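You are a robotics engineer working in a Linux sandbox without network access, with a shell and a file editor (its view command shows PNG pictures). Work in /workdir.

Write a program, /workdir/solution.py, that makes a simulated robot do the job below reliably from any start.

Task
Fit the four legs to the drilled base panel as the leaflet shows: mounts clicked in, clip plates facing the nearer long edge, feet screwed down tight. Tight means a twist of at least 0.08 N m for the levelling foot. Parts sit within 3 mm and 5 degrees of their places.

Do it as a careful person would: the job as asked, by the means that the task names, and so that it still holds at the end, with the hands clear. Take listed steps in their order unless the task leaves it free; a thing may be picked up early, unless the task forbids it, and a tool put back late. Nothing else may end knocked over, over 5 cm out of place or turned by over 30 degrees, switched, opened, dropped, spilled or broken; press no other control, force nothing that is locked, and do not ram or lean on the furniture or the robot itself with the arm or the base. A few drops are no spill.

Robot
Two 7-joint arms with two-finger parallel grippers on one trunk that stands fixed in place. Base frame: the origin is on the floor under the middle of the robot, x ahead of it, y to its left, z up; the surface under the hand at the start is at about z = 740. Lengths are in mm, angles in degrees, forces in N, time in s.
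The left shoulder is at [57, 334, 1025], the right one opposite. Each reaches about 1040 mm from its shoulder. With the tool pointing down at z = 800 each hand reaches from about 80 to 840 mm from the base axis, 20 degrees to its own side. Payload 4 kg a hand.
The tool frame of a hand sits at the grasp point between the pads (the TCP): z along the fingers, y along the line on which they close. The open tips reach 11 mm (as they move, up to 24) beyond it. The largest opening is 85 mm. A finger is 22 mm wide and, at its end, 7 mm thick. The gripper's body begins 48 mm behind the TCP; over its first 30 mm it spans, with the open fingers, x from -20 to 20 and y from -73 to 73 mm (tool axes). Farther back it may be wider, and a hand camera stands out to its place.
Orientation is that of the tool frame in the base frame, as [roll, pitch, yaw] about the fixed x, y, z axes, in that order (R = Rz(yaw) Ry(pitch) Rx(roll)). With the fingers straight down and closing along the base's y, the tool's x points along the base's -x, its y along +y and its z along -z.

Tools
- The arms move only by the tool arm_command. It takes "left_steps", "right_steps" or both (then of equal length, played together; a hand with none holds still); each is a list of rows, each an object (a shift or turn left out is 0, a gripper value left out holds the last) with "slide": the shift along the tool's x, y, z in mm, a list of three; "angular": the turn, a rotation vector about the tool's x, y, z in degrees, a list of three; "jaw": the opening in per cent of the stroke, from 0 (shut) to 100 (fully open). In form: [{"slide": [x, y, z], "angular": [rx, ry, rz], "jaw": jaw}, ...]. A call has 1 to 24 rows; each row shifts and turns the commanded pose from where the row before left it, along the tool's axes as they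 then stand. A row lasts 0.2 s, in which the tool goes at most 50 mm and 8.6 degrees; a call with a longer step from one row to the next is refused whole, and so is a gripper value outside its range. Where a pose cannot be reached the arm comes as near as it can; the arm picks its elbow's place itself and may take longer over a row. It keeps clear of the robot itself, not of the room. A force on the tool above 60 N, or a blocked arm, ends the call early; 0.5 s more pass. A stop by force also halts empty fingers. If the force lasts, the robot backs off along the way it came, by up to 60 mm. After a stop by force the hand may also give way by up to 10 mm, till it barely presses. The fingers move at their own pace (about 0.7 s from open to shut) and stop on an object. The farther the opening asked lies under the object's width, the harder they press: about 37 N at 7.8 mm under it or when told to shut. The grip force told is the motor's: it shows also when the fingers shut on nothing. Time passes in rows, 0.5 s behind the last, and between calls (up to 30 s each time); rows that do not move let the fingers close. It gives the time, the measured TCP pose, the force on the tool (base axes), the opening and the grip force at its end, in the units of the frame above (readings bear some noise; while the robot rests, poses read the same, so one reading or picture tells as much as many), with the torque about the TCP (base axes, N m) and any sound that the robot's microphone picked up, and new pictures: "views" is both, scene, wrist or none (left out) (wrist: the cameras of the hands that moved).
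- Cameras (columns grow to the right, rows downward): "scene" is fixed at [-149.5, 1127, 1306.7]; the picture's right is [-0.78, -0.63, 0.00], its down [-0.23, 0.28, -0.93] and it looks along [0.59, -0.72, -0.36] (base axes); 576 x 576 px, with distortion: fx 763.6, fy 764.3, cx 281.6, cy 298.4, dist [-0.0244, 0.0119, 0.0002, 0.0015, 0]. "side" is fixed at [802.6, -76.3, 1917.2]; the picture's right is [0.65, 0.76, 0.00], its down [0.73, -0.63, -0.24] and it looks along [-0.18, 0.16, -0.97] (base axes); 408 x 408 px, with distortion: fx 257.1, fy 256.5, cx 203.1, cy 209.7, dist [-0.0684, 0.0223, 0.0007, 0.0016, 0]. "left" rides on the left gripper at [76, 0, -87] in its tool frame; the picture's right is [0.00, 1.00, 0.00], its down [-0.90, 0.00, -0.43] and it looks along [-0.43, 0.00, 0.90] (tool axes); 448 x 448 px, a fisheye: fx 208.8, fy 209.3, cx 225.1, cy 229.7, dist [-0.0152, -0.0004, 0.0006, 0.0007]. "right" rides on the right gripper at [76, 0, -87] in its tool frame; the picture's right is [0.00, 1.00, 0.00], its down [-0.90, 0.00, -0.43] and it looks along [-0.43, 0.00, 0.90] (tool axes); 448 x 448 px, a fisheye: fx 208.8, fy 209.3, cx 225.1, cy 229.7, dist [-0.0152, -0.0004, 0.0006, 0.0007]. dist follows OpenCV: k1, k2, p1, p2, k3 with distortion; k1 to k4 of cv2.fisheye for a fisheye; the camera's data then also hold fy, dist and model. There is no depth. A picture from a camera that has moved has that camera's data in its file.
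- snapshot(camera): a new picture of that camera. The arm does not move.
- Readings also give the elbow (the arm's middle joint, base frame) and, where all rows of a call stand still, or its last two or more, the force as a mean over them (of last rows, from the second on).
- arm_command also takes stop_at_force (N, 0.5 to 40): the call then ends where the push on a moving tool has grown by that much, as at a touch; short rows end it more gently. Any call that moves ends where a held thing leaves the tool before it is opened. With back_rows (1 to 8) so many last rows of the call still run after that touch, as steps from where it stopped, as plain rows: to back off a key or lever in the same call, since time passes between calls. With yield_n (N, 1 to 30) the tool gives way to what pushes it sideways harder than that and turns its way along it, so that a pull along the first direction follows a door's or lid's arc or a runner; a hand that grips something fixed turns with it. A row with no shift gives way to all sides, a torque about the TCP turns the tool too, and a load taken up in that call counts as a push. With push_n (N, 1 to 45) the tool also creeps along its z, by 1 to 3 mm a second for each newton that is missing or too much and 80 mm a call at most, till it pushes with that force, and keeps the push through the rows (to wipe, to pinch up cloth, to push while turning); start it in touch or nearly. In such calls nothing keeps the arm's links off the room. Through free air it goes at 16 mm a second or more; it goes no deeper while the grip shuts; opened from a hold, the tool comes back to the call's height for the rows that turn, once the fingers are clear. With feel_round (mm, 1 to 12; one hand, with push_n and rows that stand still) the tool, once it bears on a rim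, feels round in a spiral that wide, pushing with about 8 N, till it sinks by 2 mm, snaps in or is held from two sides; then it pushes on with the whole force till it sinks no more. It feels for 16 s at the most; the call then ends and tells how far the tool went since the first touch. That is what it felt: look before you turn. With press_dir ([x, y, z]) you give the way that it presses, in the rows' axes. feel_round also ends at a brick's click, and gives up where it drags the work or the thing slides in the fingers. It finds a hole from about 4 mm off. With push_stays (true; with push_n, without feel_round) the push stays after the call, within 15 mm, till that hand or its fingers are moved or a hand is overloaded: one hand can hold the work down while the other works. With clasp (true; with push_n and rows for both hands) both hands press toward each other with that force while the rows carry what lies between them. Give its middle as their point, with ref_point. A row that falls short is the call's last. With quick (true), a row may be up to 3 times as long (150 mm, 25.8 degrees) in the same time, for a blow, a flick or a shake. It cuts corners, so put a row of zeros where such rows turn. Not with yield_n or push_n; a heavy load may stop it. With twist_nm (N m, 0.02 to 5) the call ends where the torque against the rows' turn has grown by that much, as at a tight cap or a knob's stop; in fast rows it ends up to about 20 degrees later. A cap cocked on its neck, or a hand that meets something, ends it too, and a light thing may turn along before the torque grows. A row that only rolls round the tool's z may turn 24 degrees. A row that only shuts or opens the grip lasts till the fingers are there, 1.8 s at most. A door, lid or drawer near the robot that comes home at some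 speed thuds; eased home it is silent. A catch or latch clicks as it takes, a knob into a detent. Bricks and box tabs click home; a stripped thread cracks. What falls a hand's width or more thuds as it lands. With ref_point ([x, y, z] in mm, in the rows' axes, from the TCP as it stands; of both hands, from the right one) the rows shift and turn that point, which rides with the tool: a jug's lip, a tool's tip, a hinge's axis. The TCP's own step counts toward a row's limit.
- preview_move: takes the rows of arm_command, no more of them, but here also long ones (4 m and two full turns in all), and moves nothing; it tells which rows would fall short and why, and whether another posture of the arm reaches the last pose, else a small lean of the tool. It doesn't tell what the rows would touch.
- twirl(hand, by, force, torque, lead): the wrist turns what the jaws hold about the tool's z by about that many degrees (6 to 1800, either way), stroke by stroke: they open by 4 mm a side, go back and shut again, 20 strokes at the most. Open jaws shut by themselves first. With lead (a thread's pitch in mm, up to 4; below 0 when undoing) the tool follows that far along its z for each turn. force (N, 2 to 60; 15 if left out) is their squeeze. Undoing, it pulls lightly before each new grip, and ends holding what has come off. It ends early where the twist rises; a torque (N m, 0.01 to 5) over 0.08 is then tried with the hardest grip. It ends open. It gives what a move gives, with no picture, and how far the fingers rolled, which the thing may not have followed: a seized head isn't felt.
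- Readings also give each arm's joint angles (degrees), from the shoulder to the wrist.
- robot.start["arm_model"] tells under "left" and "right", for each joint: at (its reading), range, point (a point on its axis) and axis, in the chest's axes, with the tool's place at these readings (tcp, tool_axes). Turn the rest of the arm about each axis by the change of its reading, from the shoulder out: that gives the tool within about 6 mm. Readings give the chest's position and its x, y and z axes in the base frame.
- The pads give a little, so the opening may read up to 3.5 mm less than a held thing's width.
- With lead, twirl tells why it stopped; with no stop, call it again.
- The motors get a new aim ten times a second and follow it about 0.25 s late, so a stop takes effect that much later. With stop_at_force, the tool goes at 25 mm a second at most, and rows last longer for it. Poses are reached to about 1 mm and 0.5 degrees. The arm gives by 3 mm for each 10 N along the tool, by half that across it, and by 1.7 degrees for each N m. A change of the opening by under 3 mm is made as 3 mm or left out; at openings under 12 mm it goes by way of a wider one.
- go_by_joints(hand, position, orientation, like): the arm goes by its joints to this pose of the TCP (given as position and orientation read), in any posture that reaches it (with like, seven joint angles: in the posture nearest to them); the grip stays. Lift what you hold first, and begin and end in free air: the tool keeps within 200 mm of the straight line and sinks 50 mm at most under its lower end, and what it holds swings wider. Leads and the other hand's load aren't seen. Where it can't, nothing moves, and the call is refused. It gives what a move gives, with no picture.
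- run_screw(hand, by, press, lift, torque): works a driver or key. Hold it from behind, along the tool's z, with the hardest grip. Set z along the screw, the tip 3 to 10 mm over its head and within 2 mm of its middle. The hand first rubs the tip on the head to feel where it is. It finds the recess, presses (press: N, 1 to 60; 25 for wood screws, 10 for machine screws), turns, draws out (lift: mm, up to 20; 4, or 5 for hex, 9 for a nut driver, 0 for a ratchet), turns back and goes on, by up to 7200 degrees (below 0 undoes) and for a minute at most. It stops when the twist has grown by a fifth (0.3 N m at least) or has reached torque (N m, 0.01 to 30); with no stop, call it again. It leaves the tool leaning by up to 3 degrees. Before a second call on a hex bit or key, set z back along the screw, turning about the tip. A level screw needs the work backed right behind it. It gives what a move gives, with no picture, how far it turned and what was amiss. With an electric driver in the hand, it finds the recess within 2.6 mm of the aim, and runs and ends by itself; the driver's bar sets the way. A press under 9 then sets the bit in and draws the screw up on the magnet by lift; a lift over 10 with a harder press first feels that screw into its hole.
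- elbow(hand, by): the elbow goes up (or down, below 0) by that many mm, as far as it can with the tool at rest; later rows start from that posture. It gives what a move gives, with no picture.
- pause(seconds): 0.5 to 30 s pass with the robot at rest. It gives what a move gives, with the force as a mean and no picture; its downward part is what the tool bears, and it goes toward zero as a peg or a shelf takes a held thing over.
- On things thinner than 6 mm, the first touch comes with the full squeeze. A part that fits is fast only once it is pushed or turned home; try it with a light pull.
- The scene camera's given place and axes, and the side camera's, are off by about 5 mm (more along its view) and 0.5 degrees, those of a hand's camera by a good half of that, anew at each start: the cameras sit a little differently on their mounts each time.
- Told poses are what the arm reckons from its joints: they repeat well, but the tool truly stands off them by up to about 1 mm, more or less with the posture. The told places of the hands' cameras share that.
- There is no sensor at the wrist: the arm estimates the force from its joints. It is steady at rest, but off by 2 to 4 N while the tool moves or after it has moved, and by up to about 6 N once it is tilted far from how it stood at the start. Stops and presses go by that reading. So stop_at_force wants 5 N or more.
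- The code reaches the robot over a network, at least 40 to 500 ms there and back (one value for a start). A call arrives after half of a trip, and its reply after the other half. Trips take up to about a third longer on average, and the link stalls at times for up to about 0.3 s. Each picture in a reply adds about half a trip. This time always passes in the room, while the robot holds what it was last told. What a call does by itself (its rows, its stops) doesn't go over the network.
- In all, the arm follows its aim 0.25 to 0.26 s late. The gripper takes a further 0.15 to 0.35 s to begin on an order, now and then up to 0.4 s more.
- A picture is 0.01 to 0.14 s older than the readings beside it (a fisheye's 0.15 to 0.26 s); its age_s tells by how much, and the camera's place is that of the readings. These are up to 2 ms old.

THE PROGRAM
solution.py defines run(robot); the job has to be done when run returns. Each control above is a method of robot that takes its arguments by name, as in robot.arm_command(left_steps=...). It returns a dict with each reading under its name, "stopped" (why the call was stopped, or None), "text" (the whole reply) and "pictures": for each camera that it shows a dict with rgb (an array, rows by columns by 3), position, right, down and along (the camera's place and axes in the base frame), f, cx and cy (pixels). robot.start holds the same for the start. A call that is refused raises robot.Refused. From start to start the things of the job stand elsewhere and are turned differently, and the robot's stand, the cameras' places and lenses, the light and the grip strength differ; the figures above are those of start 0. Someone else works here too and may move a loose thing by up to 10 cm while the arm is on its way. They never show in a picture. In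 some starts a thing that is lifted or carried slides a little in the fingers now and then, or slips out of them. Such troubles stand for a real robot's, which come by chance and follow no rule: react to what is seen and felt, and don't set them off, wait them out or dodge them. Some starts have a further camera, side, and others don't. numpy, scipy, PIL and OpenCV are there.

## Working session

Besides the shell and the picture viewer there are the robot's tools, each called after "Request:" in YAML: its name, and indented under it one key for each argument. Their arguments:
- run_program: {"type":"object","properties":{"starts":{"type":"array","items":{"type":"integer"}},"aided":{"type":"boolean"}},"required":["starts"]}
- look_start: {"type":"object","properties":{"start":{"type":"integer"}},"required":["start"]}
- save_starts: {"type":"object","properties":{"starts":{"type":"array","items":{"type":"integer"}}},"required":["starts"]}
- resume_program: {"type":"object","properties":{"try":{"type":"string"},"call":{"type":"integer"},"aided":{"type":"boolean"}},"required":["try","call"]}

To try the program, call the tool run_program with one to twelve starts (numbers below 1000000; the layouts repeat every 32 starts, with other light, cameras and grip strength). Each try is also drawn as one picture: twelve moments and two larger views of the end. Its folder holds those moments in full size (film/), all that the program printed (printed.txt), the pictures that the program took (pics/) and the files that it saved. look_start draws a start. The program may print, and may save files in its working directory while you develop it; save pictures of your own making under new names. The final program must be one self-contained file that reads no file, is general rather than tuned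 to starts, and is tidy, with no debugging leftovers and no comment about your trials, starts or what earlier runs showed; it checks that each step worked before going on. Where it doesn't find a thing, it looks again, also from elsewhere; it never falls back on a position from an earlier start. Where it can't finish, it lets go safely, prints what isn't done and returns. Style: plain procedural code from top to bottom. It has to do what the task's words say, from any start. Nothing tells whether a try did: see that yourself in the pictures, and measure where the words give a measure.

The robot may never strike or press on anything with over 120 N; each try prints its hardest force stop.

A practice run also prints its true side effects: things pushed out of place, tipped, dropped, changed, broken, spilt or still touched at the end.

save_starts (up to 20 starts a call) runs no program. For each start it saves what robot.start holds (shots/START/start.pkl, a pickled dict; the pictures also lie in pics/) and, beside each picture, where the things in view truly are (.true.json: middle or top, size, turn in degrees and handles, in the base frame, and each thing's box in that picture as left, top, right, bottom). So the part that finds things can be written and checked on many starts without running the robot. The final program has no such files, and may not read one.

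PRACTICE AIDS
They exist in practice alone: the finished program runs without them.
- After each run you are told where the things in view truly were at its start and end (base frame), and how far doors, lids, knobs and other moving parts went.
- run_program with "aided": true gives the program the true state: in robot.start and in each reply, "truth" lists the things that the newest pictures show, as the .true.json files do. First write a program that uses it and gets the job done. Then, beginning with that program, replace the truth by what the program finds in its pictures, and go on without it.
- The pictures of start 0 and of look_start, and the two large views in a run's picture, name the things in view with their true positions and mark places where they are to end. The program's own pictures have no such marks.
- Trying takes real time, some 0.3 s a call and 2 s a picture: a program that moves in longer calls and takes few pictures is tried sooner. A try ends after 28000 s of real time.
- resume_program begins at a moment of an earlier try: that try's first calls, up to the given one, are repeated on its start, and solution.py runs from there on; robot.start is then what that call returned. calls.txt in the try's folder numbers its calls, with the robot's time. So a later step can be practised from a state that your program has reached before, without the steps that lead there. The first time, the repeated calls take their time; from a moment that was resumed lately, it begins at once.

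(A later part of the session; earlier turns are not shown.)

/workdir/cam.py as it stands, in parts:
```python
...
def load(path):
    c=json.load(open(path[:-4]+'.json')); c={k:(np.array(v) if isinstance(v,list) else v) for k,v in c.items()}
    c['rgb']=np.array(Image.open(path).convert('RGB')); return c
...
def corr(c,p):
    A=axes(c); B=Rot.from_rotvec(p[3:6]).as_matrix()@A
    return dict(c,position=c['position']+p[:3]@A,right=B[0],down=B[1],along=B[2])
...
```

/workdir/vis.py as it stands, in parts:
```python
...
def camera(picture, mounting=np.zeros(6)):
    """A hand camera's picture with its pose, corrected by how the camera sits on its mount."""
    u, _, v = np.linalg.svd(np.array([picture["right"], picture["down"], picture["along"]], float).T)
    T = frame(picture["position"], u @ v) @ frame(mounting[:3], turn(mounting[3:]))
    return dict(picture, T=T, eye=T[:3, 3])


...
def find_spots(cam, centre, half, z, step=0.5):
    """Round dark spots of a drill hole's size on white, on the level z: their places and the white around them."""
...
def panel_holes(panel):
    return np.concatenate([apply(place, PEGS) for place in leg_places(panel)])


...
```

View /workdir/v/a.png

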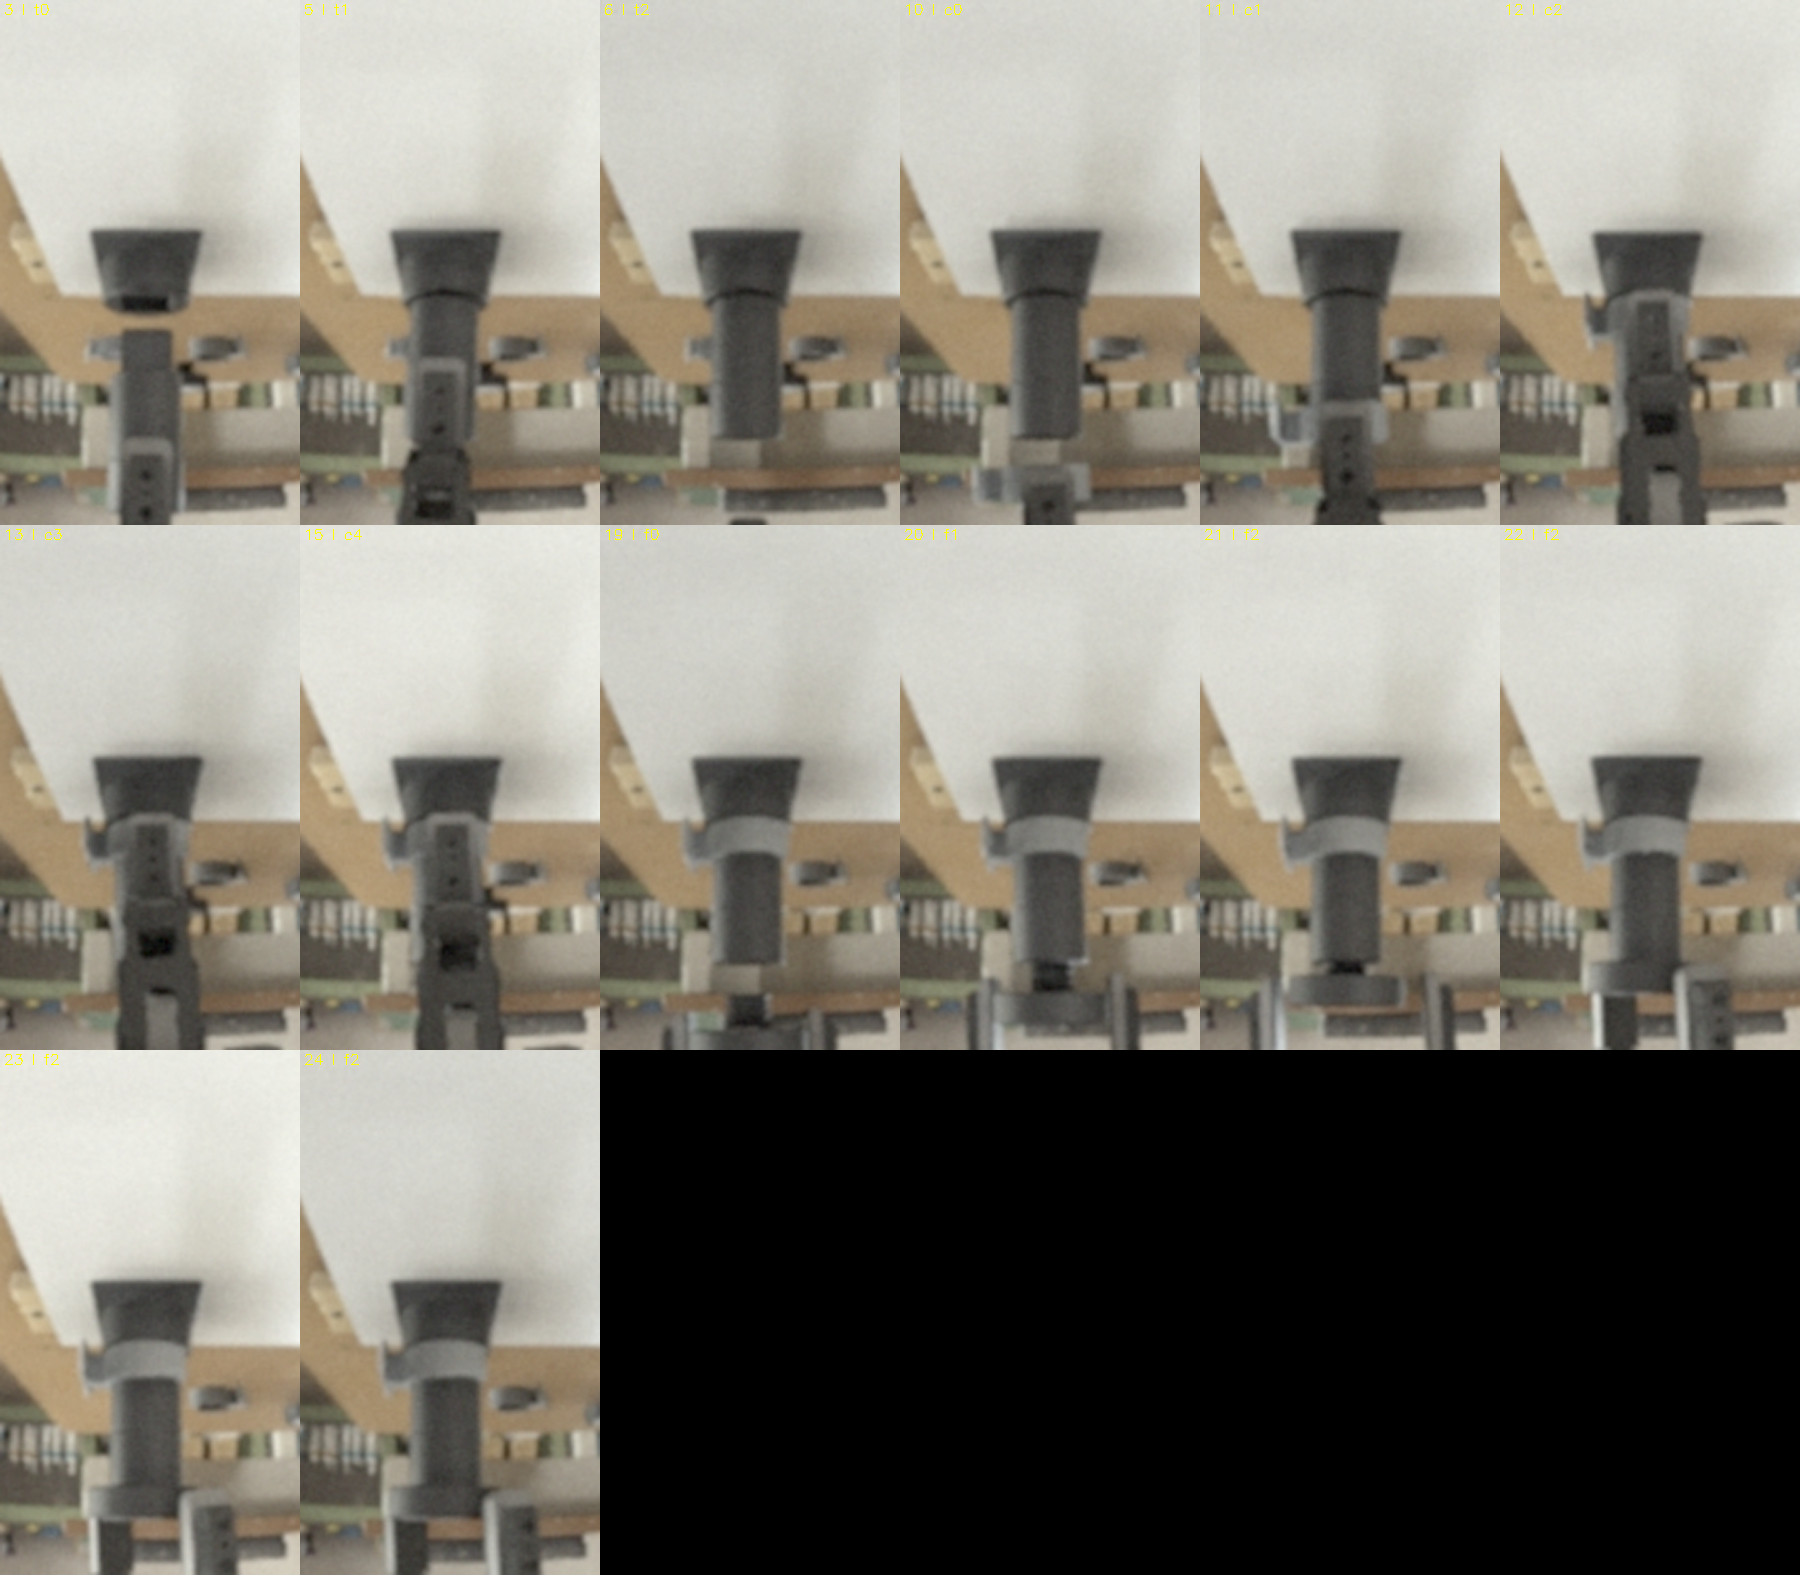

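View /workdir/v/b.png

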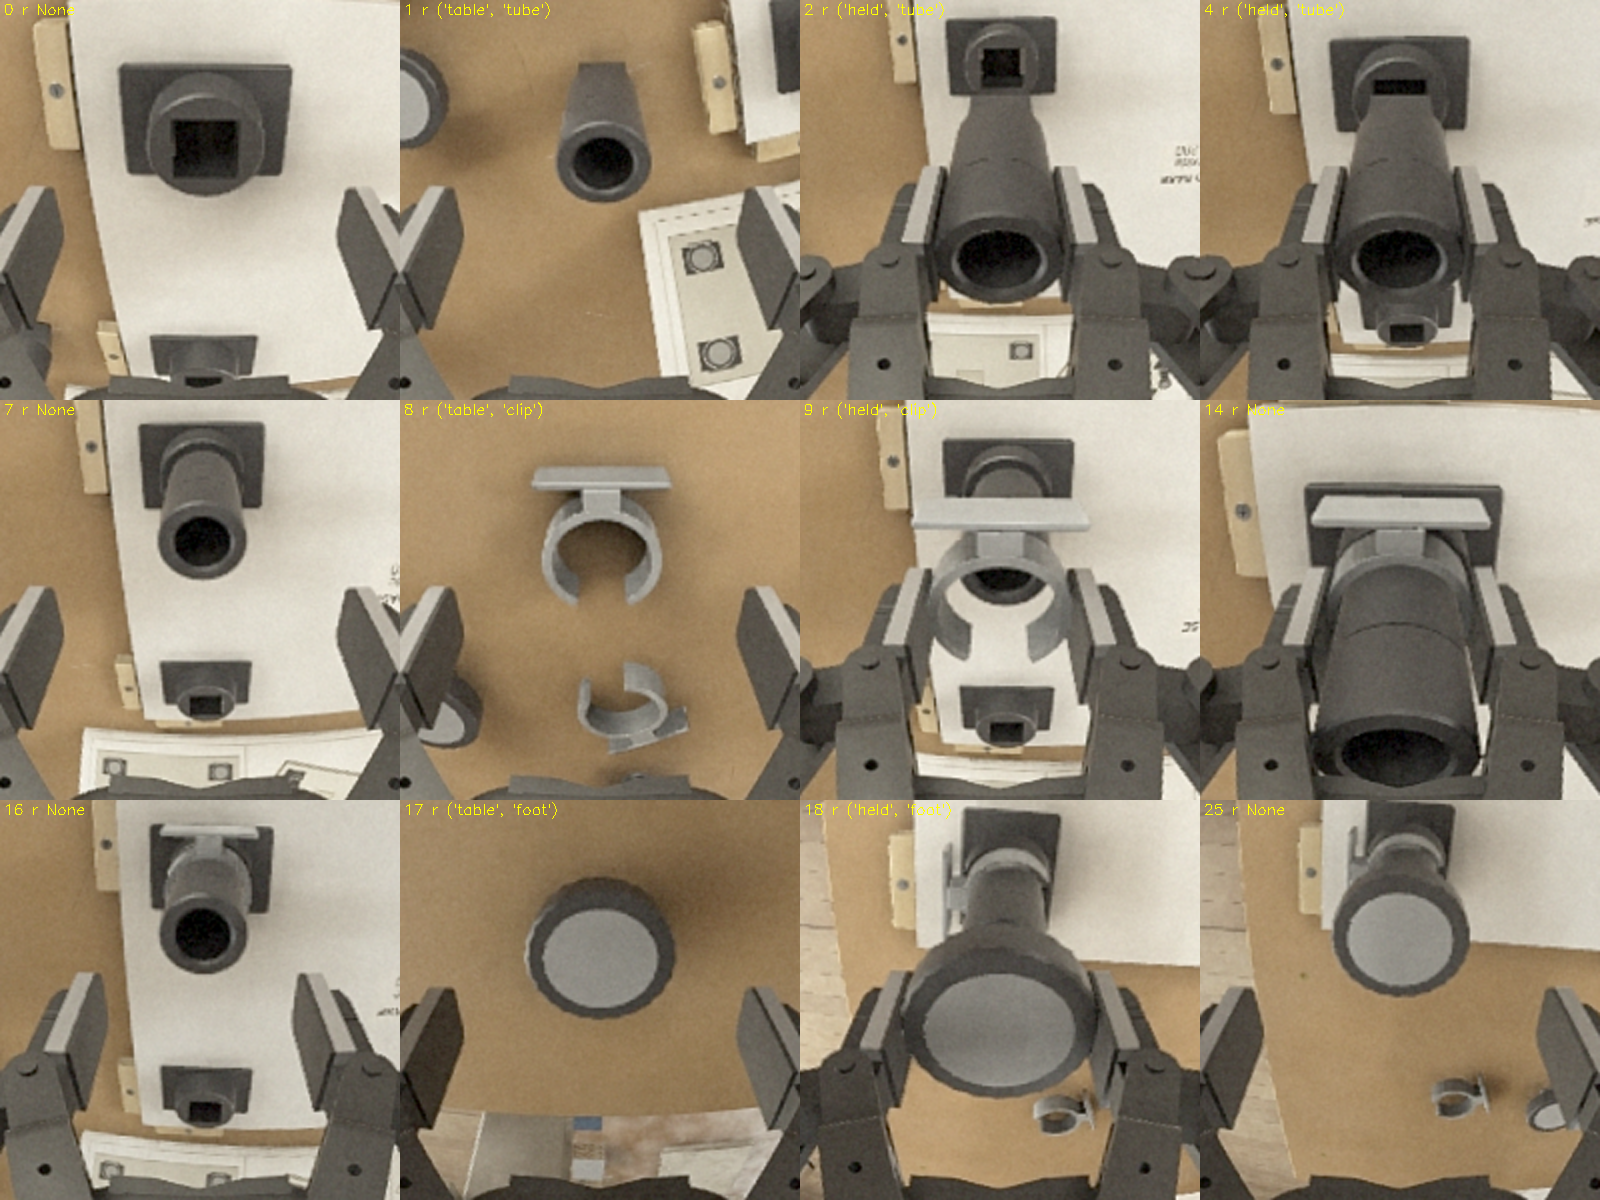

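```bash
cd /workdir; cat >> vis.py <<'EOF'


def guess_panel(cams):
    """The panel's pose from the pattern of its sixteen holes, and how many of them were seen."""
    spots = np.concatenate([find_spots(cam, (620, 0), (260, 420), 756, 1.0)[0] for cam in cams])
    best = (0, None)
    for a in spots:
        for b in spots:
            d = b - a
            if d[1] > 30 and abs(np.linalg.norm(d) - 54) < 4:
                panel = np.array([0, 0, 756, np.degrees(np.arctan2(-d[0], d[1])), 88, 155])
                holes = panel_holes(panel)
                for hole in holes[::2]:
                    miss = np.linalg.norm(holes[:, None] + a - hole - spots, axis=2).min(1)
                    score = np.sum(1 / (1 + (miss / 10) ** 4))
                    if score > best[0]:
                        best = (score, panel + np.r_[a - hole, 0, 0, 0])
    return best
EOF
cat > t7.py <<'EOF'
from vis import *
import pickle
from PIL import Image
ims=[];out={}
for s in range(32):
    d=pickle.load(open(f'shots/{s}/start.pkl','rb'))
    cams=[camera(d['pictures'][h]) for h in ('left','right')]
    sc,p=guess_panel(cams); print(s,round(sc,1),None if p is None else p.round(1)); out[s]=p
pickle.dump(out,open('panels.pkl','wb'))
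import cam as C
cal=pickle.load(open('cal0.pkl','rb'))['right']
P='runs/004_start0/pics/'
c=[C.corr(C.load(P+f+'_right.png'),cal) for f in ('003','008','013','017','040')]
Image.fromarray(np.hstack([cv2.resize(k['rgb'],None,fx=1.4,fy=1.4) for k in c[:3]])).save('v/a.png')
EOF
python3 t7.py
```

```text
0 16.0 [605.   20.6 756.   -0.   88.  155. ]
1 15.8 [ 5.994e+02  7.330e+01  7.560e+02 -1.000e-01  8.800e+01  1.550e+02]
2 16.0 [6.036e+02 2.800e+01 7.560e+02 1.000e-01 8.800e+01 1.550e+02]
3 15.0 [ 6.04e+02  2.51e+01  7.56e+02 -1.00e-01  8.80e+01  1.55e+02]
4 15.8 [5.999e+02 7.320e+01 7.560e+02 1.000e-01 8.800e+01 1.550e+02]
5 16.0 [ 6.571e+02 -2.650e+01  7.560e+02  2.000e-01  8.800e+01  1.550e+02]
6 16.0 [603.1  23.9 756.    0.   88.  155. ]
7 16.0 [ 6.054e+02 -7.450e+01  7.560e+02 -1.000e-01  8.800e+01  1.550e+02]
8 16.0 [ 6.035e+02  7.470e+01  7.560e+02 -2.000e-01  8.800e+01  1.550e+02]
9 15.9 [6.037e+02 2.510e+01 7.560e+02 3.000e-01 8.800e+01 1.550e+02]
10 15.0 [ 6.039e+02  2.280e+01  7.560e+02 -2.000e-01  8.800e+01  1.550e+02]
11 16.0 [600.9  25.  756.    0.   88.  155. ]
12 16.0 [604.   25.4 756.    0.   88.  155. ]
13 16.0 [ 6.033e+02  1.291e+02  7.560e+02 -3.000e-01  8.800e+01  1.550e+02]
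14 15.8 [ 6.055e+02  1.241e+02  7.560e+02 -3.000e-01  8.800e+01  1.550e+02]
15 16.0 [605.7  21.5 756.   -0.   88.  155. ]
16 15.3 [ 6.063e+02 -2.860e+01  7.560e+02  1.000e-01  8.800e+01  1.550e+02]
17 15.7 [6.036e+02 7.450e+01 7.560e+02 1.000e-01 8.800e+01 1.550e+02]
18 16.0 [6.007e+02 1.209e+02 7.560e+02 2.000e-01 8.800e+01 1.550e+02]
19 16.0 [ 6.564e+02  7.290e+01  7.560e+02 -1.000e-01  8.800e+01  1.550e+02]
20 16.0 [6.052e+02 1.930e+01 7.560e+02 1.000e-01 8.800e+01 1.550e+02]
21 16.0 [6.041e+02 2.340e+01 7.560e+02 1.000e-01 8.800e+01 1.550e+02]
22 15.0 [602.3 -28.5 756.   -0.   88.  155. ]
23 16.0 [5.990e+02 1.213e+02 7.560e+02 4.000e-01 8.800e+01 1.550e+02]
24 15.9 [6.126e+02 7.380e+01 7.560e+02 4.000e-01 8.800e+01 1.550e+02]
25 15.9 [ 5.987e+02  7.740e+01  7.560e+02 -2.000e-01  8.800e+01  1.550e+02]
26 16.0 [ 6.023e+02 -2.730e+01  7.560e+02 -1.000e-01  8.800e+01  1.550e+02]
27 15.8 [ 6.003e+02 -2.770e+01  7.560e+02  3.000e-01  8.800e+01  1.550e+02]
28 16.0 [ 6.022e+02  7.400e+01  7.560e+02 -3.000e-01  8.800e+01  1.550e+02]
29 16.0 [ 6.036e+02  2.610e+01  7.560e+02 -2.000e-01  8.800e+01  1.550e+02]
30 16.0 [6.044e+02 2.000e+01 7.560e+02 3.000e-01 8.800e+01 1.550e+02]
31 16.0 [ 6.063e+02  2.240e+01  7.560e+02 -2.000e-01  8.800e+01  1.550e+02]
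```

View /workdir/v/a.png

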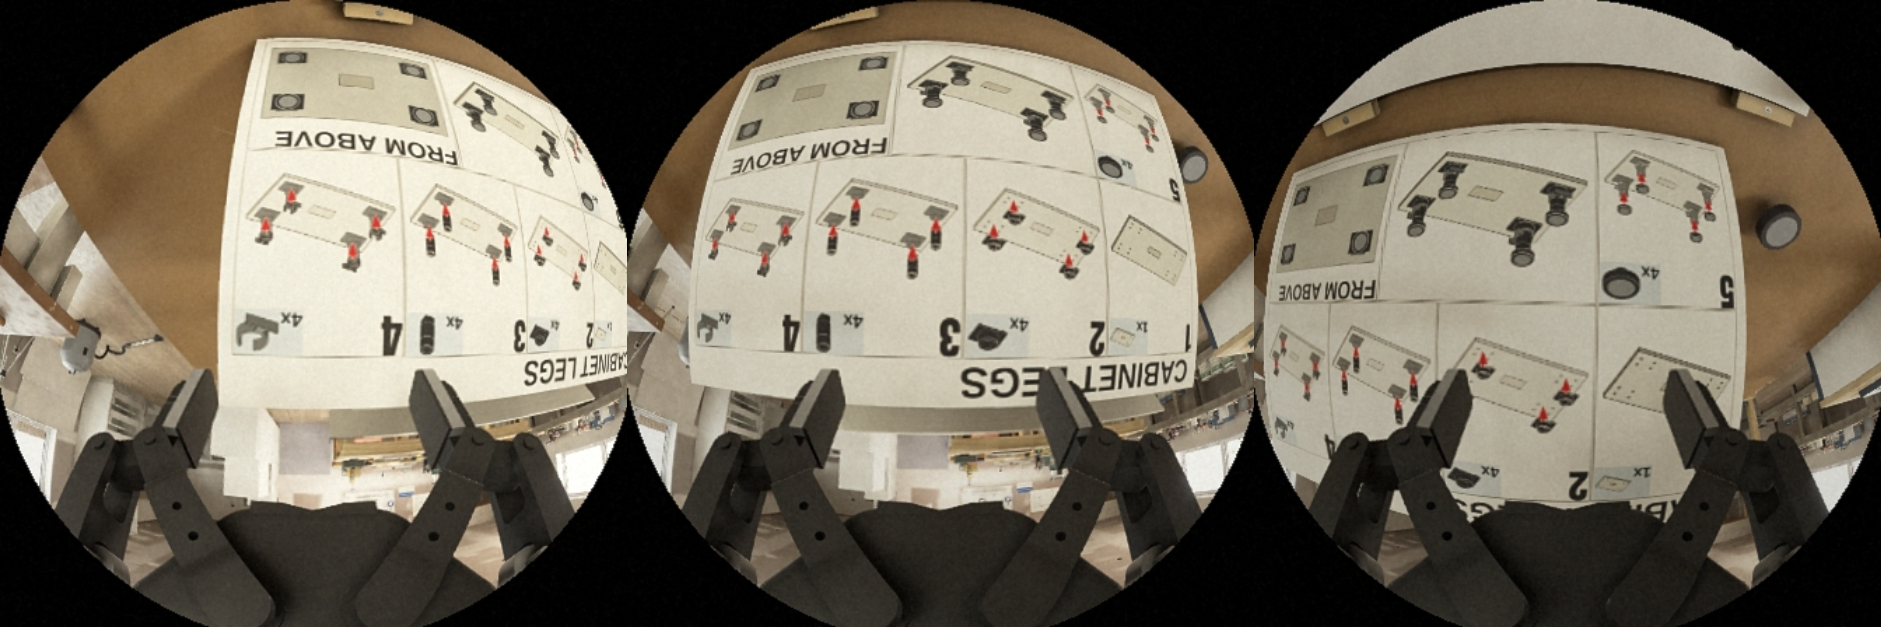

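```bash
cd /workdir; ls; cat vis.py
```

```text
cal0.pkl
cam.py
exp.py
lib0.py
mont.py
mot.py
panels.pkl
pics
runs
shots
showlog.py
solution.py
start0
t1.py
t2.py
t3.py
t4.py
t5.py
t6.py
t7.py
v
vis.py
import cv2
import numpy as np
from scipy.optimize import least_squares
from scipy.spatial.transform import Rotation

# ---------------------------------------------------------------- geometry

def turn(vector):
    """Rotation matrix of a rotation vector given in degrees."""
    return Rotation.from_rotvec(np.asarray(vector, float), degrees=True).as_matrix()


def frame(position=(0, 0, 0), rotation=np.eye(3)):
    T = np.eye(4)
    T[:3, :3], T[:3, 3] = rotation, position
    return T


def upright(x, y, z, yaw=0.0):
    return frame((x, y, z), turn((0, 0, yaw)))


def apply(T, points):
    return np.asarray(points, float) @ T[:3, :3].T + T[:3, 3]


def unit(v):
    return v / (np.linalg.norm(v, axis=-1, keepdims=True) + 1e-12)


def heading(T):
    return np.degrees(np.arctan2(T[1, 0] - T[0, 1], T[0, 0] + T[1, 1]))


def lean(T):
    return np.degrees(np.arccos(np.clip(T[2, 2], -1, 1)))


def wrap(angle, period=360.0):
    return (angle + period / 2) % period - period / 2


def disc(radius, x=0.0, y=0.0, corners=32):
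    a = np.arange(corners) * 2 * np.pi / corners
    return np.c_[x + radius * np.cos(a), y + radius * np.sin(a)]


def oblong(x0, x1, y0, y1):
    return np.array([[x0, y0], [x1, y0], [x1, y1], [x0, y1]], float)


def prism(outline, z0, z1):
    """A convex solid: its corners, its faces (normal, offset) and its edges with the two faces they join."""
    k = len(outline)
    i = np.arange(k)
    j = (i + 1) % k
    corners = np.r_[np.c_[outline, np.full(k, z0)], np.c_[outline, np.full(k, z1)]]
    side = unit(np.cross(corners[j] - corners[i], [0, 0, 1]))
    normals = np.r_[side, [[0, 0, -1], [0, 0, 1]]]
    offsets = np.r_[(side * corners[:k]).sum(1), -z0, z1]
    edges = np.r_[np.c_[i, j, i, np.full(k, k)], np.c_[i + k, j + k, i, np.full(k, k + 1)], np.c_[j, j + k, i, j]]
    return {"corners": corners, "normals": normals, "offsets": offsets, "edges": edges}


def ring(inner, outer, start, end, z0, z1, pieces=16):
    a = np.radians(np.linspace(start, end, pieces + 1))
    d = np.c_[np.cos(a), np.sin(a)]
    return [prism(np.array([inner * d[i], outer * d[i], outer * d[i + 1], inner * d[i + 1]]), z0, z1)
            for i in range(pieces)]


# Each part upright on its own base: its solids, and the mark on its top (outline, height, +1 if darker inside).
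PARTS = {
    "mount": {"solids": [prism(oblong(-34.6, 34.6, -25.6, 25.6), 9, 12.7), prism(disc(21.5), 12.7, 34)]
              + [prism(disc(3.0, x, y, 8), 0, 9) for x in (-27, 27) for y in (-17, 17)],
              "mark": (oblong(-12.3, 12.3, -12.3, 12.3), 34, 1), "height": 34, "period": 180},
    "tube": {"solids": [prism(oblong(-11.4, 11.4, -11.4, 11.4), 0, 20), prism(disc(16.7), 20, 85)],
             "mark": (disc(10.75), 84, 1), "height": 85, "period": 90},
    "foot": {"solids": [prism(disc(26.5), 10.5, 29.3), prism(disc(9.5, corners=16), 0, 10.5)],
             "mark": (disc(20.1), 30, -1), "height": 30, "period": 0},
    "clip": {"solids": ring(17.5, 21.3, -140, 140, 0, 16)
             + [prism(oblong(20, 28.3, -6.5, 6.5), 0, 16), prism(oblong(28.3, 30.9, -22.7, 22.7), 0, 16)],
             "mark": None, "height": 16, "period": 360},
}

# ---------------------------------------------------------------- cameras

def camera(picture, mounting=np.zeros(6)):
    """A hand camera's picture with its pose, corrected by how the camera sits on its mount."""
    u, _, v = np.linalg.svd(np.array([picture["right"], picture["down"], picture["along"]], float).T)
    T = frame(picture["position"], u @ v) @ frame(mounting[:3], turn(mounting[3:]))
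    return dict(picture, T=T, eye=T[:3, 3])


def project(cam, points):
    q = (np.asarray(points, float) - cam["eye"]) @ cam["T"][:3, :3]
    r = np.hypot(q[..., 0], q[..., 1]) + 1e-9
    t = np.arctan2(r, q[..., 2])
    k = cam["dist"]
    s = t * (1 + t ** 2 * (k[0] + t ** 2 * (k[1] + t ** 2 * (k[2] + t ** 2 * k[3])))) / r
    return np.stack([cam["cx"] + cam["f"] * q[..., 0] * s, cam["cy"] + cam["fy"] * q[..., 1] * s], -1)


def sample(cam, image, points):
    uv = project(cam, points).astype(np.float32)
    return cv2.remap(image, uv[..., 0], uv[..., 1], cv2.INTER_CUBIC)


def blocked(solids, T, eye, points):
    """Which sight lines from the eye through these points meet one of the solids placed at T."""
    back = np.linalg.inv(T)
    o = apply(back, eye)
    d = apply(back, points) - o
    hit = np.zeros(len(points), bool)
    for s in solids:
        rate = d @ s["normals"].T
        t = (s["offsets"] - s["normals"] @ o) / np.where(np.abs(rate) < 1e-9, 1e-9, rate)
        hit |= np.where(rate < 0, t, 0).max(1) < np.where(rate >= 0, t, np.inf).min(1)
    return hit


def along_edges(a, b, middle, eye, spacing=1.5):
    """Points spread along the edges a-b, each with the direction across its edge and away from middle."""
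    counts = np.maximum(1, np.round(np.linalg.norm(b - a, axis=1) / spacing)).astype(int)
    k = np.repeat(np.arange(len(a)), counts)
    share = (np.arange(len(k)) - (np.cumsum(counts) - counts)[k] + 0.5) / counts[k]
    points = a[k] + share[:, None] * (b - a)[k]
    across = np.cross((b - a)[k], unit(points - eye))
    seen = np.linalg.norm(across, axis=1) / np.linalg.norm(b - a, axis=1)[k]
    across = unit(across)
    return points, across * np.sign(((points - middle) * across).sum(1))[:, None], seen


def contour(kind, T, eye):
    """Points on a part's outline and on the mark on its top; sign is 0 on the outline."""
    part, out = PARTS[kind], []
    own_eye = apply(np.linalg.inv(T), eye)
    for s in part["solids"]:
        front = s["normals"] @ own_eye > s["offsets"]
        e = s["edges"][front[s["edges"][:, 2]] != front[s["edges"][:, 3]]]
        c = apply(T, s["corners"])
        out.append(along_edges(c[e[:, 0]], c[e[:, 1]], c.mean(0), eye))
    points, across, seen = (np.concatenate(v) for v in zip(*out))
    keep = ~blocked(part["solids"], T, eye, points + 0.2 * across) & ~blocked(part["solids"], T, eye, points + 2.0 * across)
    points, across, seen, sign = points[keep], across[keep], seen[keep], np.zeros(keep.sum())
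    if part["mark"] and unit(own_eye - (0, 0, part["height"]))[2] > 0.3:
        outline, z, bright = part["mark"]
        c = apply(T, np.c_[outline, np.full(len(outline), z)])
        p, n, w = along_edges(c, np.roll(c, -1, 0), c.mean(0), eye)
        points, across, seen, sign = np.r_[points, p], np.r_[across, n], np.r_[seen, w], np.r_[sign, np.full(len(p), bright)]
    return points, across, seen, sign


def tones(cam, white):
    """Brightness and warmth (red less blue) of a picture, scaled so that the panel's white is 200."""
    image = cv2.GaussianBlur(cam["rgb"].astype(np.float32) * (200 / np.asarray(white, np.float32)), (0, 0), 0.6)
    return np.dstack([image.mean(2), image[..., 0] - image[..., 2]])


def finger_tip(gap):
    """How far the finger tips reach beyond the TCP at this opening."""
    return np.sqrt(57.15 ** 2 - (gap / 2 - 5) ** 2) - 32.1


def hand_solids(gap):
    """The gripper in its tool frame, a little enlarged: what it hides from its camera."""
    tip, g = finger_tip(gap), gap / 2
    solids = [prism(oblong(-38, 38, -45, 45), -90, -52)]
    for a, b, x, z0, z1 in ((g - 3, g + 10, 14, tip - 22, tip + 3), (g - 3, g + 16, 15, tip - 40, tip - 22),
                            (g - 5, g + 34, 21, tip - 56, tip - 38), (g / 2 - 3, g + 34, 21, -56, tip - 56)):
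        solids += [prism(oblong(-x, x, a, b), z0, z1), prism(oblong(-x, x, -b, -a), z0, z1)]
    return solids


def find_edges(kind, T, cam, reach, others):
    """How far the edges in the picture lie from those of the part at T."""
    points, across, seen, sign = contour(kind, T, cam["eye"])
    keep = np.linalg.norm(project(cam, points) - (cam["cx"], cam["cy"]), axis=1) < 208
    for solids, place in [(hand_solids(cam["gap"]), cam["tool"])] + others:
        keep &= ~blocked(solids, place, cam["eye"], points + across)
    points, across, seen, sign = points[keep], across[keep], seen[keep], sign[keep]
    if not len(points):
        return points, across, seen, seen, seen
    steps = np.arange(-reach - 0.75, reach + 0.76, 0.25)
    profile = sample(cam, cam["tones"], points[:, None] + steps[None, :, None] * across[:, None])
    rise, steps = profile[:, 4:] - profile[:, :-4], steps[2:-2]
    on_white = profile[:, -1:, 1] < 0.15 * profile[:, -1:, 0]
    by_brightness = on_white if kind == "clip" else 1.0
    score = np.where(sign[:, None] == 0, 1.5 * rise[..., 1] + by_brightness * rise[..., 0], 1.5 * sign[:, None] * rise[..., 0])
    k, i = np.arange(len(points)), np.clip(score.argmax(1), 1, len(steps) - 2)
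    a, b, c = score[k, i - 1], score[k, i], score[k, i + 1]
    found = (b >= a) & (b >= c) & (b > 6)
    offset = np.where(found, steps[i] + 0.125 * (a - c) / np.minimum(a - 2 * b + c, -1e-6), 0)
    return points, across, offset, seen, found


def fit_part(kind, T, cams, spread, others=(), reaches=(5, 4, 3, 2, 1.5, 1.5, 1.5)):
    """Moves the part at T onto its edges in the pictures; spread: how far it may be off (mm, degrees).
    Gives the pose and the share of its edges that were found where they should be."""
    start, centre = T, (0, 0, PARTS[kind]["height"] / 2)
    stiffness = 1 / np.r_[spread, 0.2] ** 2
    swell = 0.0
    for reach in reaches:
        points, across, offset, seen, found = (np.concatenate(v) for v in zip(
            *[find_edges(kind, T, cam, reach, list(others)) for cam in cams]))
        if found.sum() < 12:
            return start, 0.0
        middle = apply(T, centre)
        gone = np.r_[middle - apply(start, centre), Rotation.from_matrix(T[:3, :3] @ start[:3, :3].T).as_rotvec(degrees=True), 0]
        J = np.c_[across, np.radians(np.cross(points - middle, across)), np.ones(len(points))]
        x = np.r_[np.zeros(6), swell]
        for _ in range(6):
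            miss = offset - J @ x
            w = 2.0 * seen * found / (1 + (miss / (reach / 4)) ** 2)
            x = np.linalg.solve(J.T @ (J * w[:, None]) + np.diag(stiffness), J.T @ (w * offset) - stiffness * gone)
        swell = x[6]
        T = frame(middle + x[:3], turn(x[3:6])) @ frame(-middle) @ T
    return T, float(np.sum(seen * found * (np.abs(miss) < 0.8)) / seen.sum())

# ---------------------------------------------------------------- the panel

PEGS = np.array([[x, y, 0] for x in (-17, 17) for y in (-27, 27)], float)


def find_spots(cam, centre, half, z, step=0.5):
    """Round dark spots of a drill hole's size on white, on the level z: their places and the white around them."""
    x, y = np.meshgrid(np.arange(-half[0], half[0], step) + centre[0], np.arange(-half[1], half[1], step) + centre[1])
    rgb = sample(cam, cam["rgb"], np.dstack([x, y, np.full(x.shape, z)])).astype(np.float32)
    grey = rgb.mean(2)
    size = int(16 / step) | 1
    around = cv2.morphologyEx(cv2.GaussianBlur(grey, (0, 0), 0.8 / step), cv2.MORPH_CLOSE, np.ones((size, size), np.uint8))
    dark = 1 - grey / np.maximum(around, 1)
    count, _, stats, _ = cv2.connectedComponentsWithStats((dark > 0.2).astype(np.uint8))
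    spots, whites, m = [], [], int(2.5 / step)
    for left, top, w, h, area in stats[1:count]:
        if not (18 < area * step ** 2 < 110 and area > 0.6 * w * h and max(w, h) < 1.7 * min(w, h)) or min(left, top) < m:
            continue
        box = np.s_[top - m:top + h + m, left - m:left + w + m]
        rim = np.concatenate([rgb[box][0], rgb[box][-1], rgb[box][:, 0], rgb[box][:, -1]])
        white = np.median(rim, 0)
        if white.min() < 80 or white[2] < 0.68 * white[0] or rim.mean(1).min() < 0.75 * white.mean():
            continue
        weight = np.clip((dark[box] - 0.1) / 0.25, 0, 1)
        spots.append([np.sum(weight * x[box]) / weight.sum(), np.sum(weight * y[box]) / weight.sum(), z])
        whites.append(white)
    return np.array(spots).reshape(-1, 3), np.array(whites).reshape(-1, 3)


def leg_places(panel):
    """The four legs' frames on the panel (x, y, z, yaw, half spacing in x and in y)."""
    return [upright(*panel[:4]) @ frame((i * panel[4], j * panel[5], 0)) for i in (-1, 1) for j in (-1, 1)]


def panel_holes(panel):
    return np.concatenate([apply(place, PEGS) for place in leg_places(panel)])


def calibrate(shots, panel):
    """How the camera sits on its mount and where the panel lies, from pictures of the holes."""
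    seen, whites = [], []
    for shot in shots:
        cam = camera(shot)
        spots, white = find_spots(cam, panel[:2], (panel[4] + 45, panel[5] + 55), panel[2])
        if len(spots):
            distance = np.linalg.norm(spots[:, None] - panel_holes(panel), axis=2)
            good = (distance.min(1) < 14) & (np.linalg.norm(spots - cam["eye"], axis=1) < 320)
            seen.append((shot, distance.argmin(1)[good], project(cam, spots[good])))
            whites.append(white[good])

    def misses(x):
        holes = panel_holes(x[6:])
        return np.concatenate([(project(camera(s, x[:6]), holes[i]) - uv).ravel() for s, i, uv in seen]
                              + [0.3 * x[:6] / (3, 3, 3, 0.4, 0.4, 0.4)])
    fit = least_squares(misses, np.r_[np.zeros(6), panel], loss="soft_l1", f_scale=0.4)
    return fit.x[:6], fit.x[6:], np.median(np.concatenate(whites), 0), np.sqrt(np.mean(fit.fun ** 2)), len(fit.fun) // 2


def guess_panel(cams):
    """The panel's pose from the pattern of its sixteen holes, and how many of them were seen."""
    spots = np.concatenate([find_spots(cam, (620, 0), (260, 420), 756, 1.0)[0] for cam in cams])
    best = (0, None)
    for a in spots:
        for b in spots:
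            d = b - a
            if d[1] > 30 and abs(np.linalg.norm(d) - 54) < 4:
                panel = np.array([0, 0, 756, np.degrees(np.arctan2(-d[0], d[1])), 88, 155])
                holes = panel_holes(panel)
                for hole in holes[::2]:
                    miss = np.linalg.norm(holes[:, None] + a - hole - spots, axis=2).min(1)
                    score = np.sum(1 / (1 + (miss / 10) ** 4))
                    if score > best[0]:
                        best = (score, panel + np.r_[a - hole, 0, 0, 0])
    return best
```

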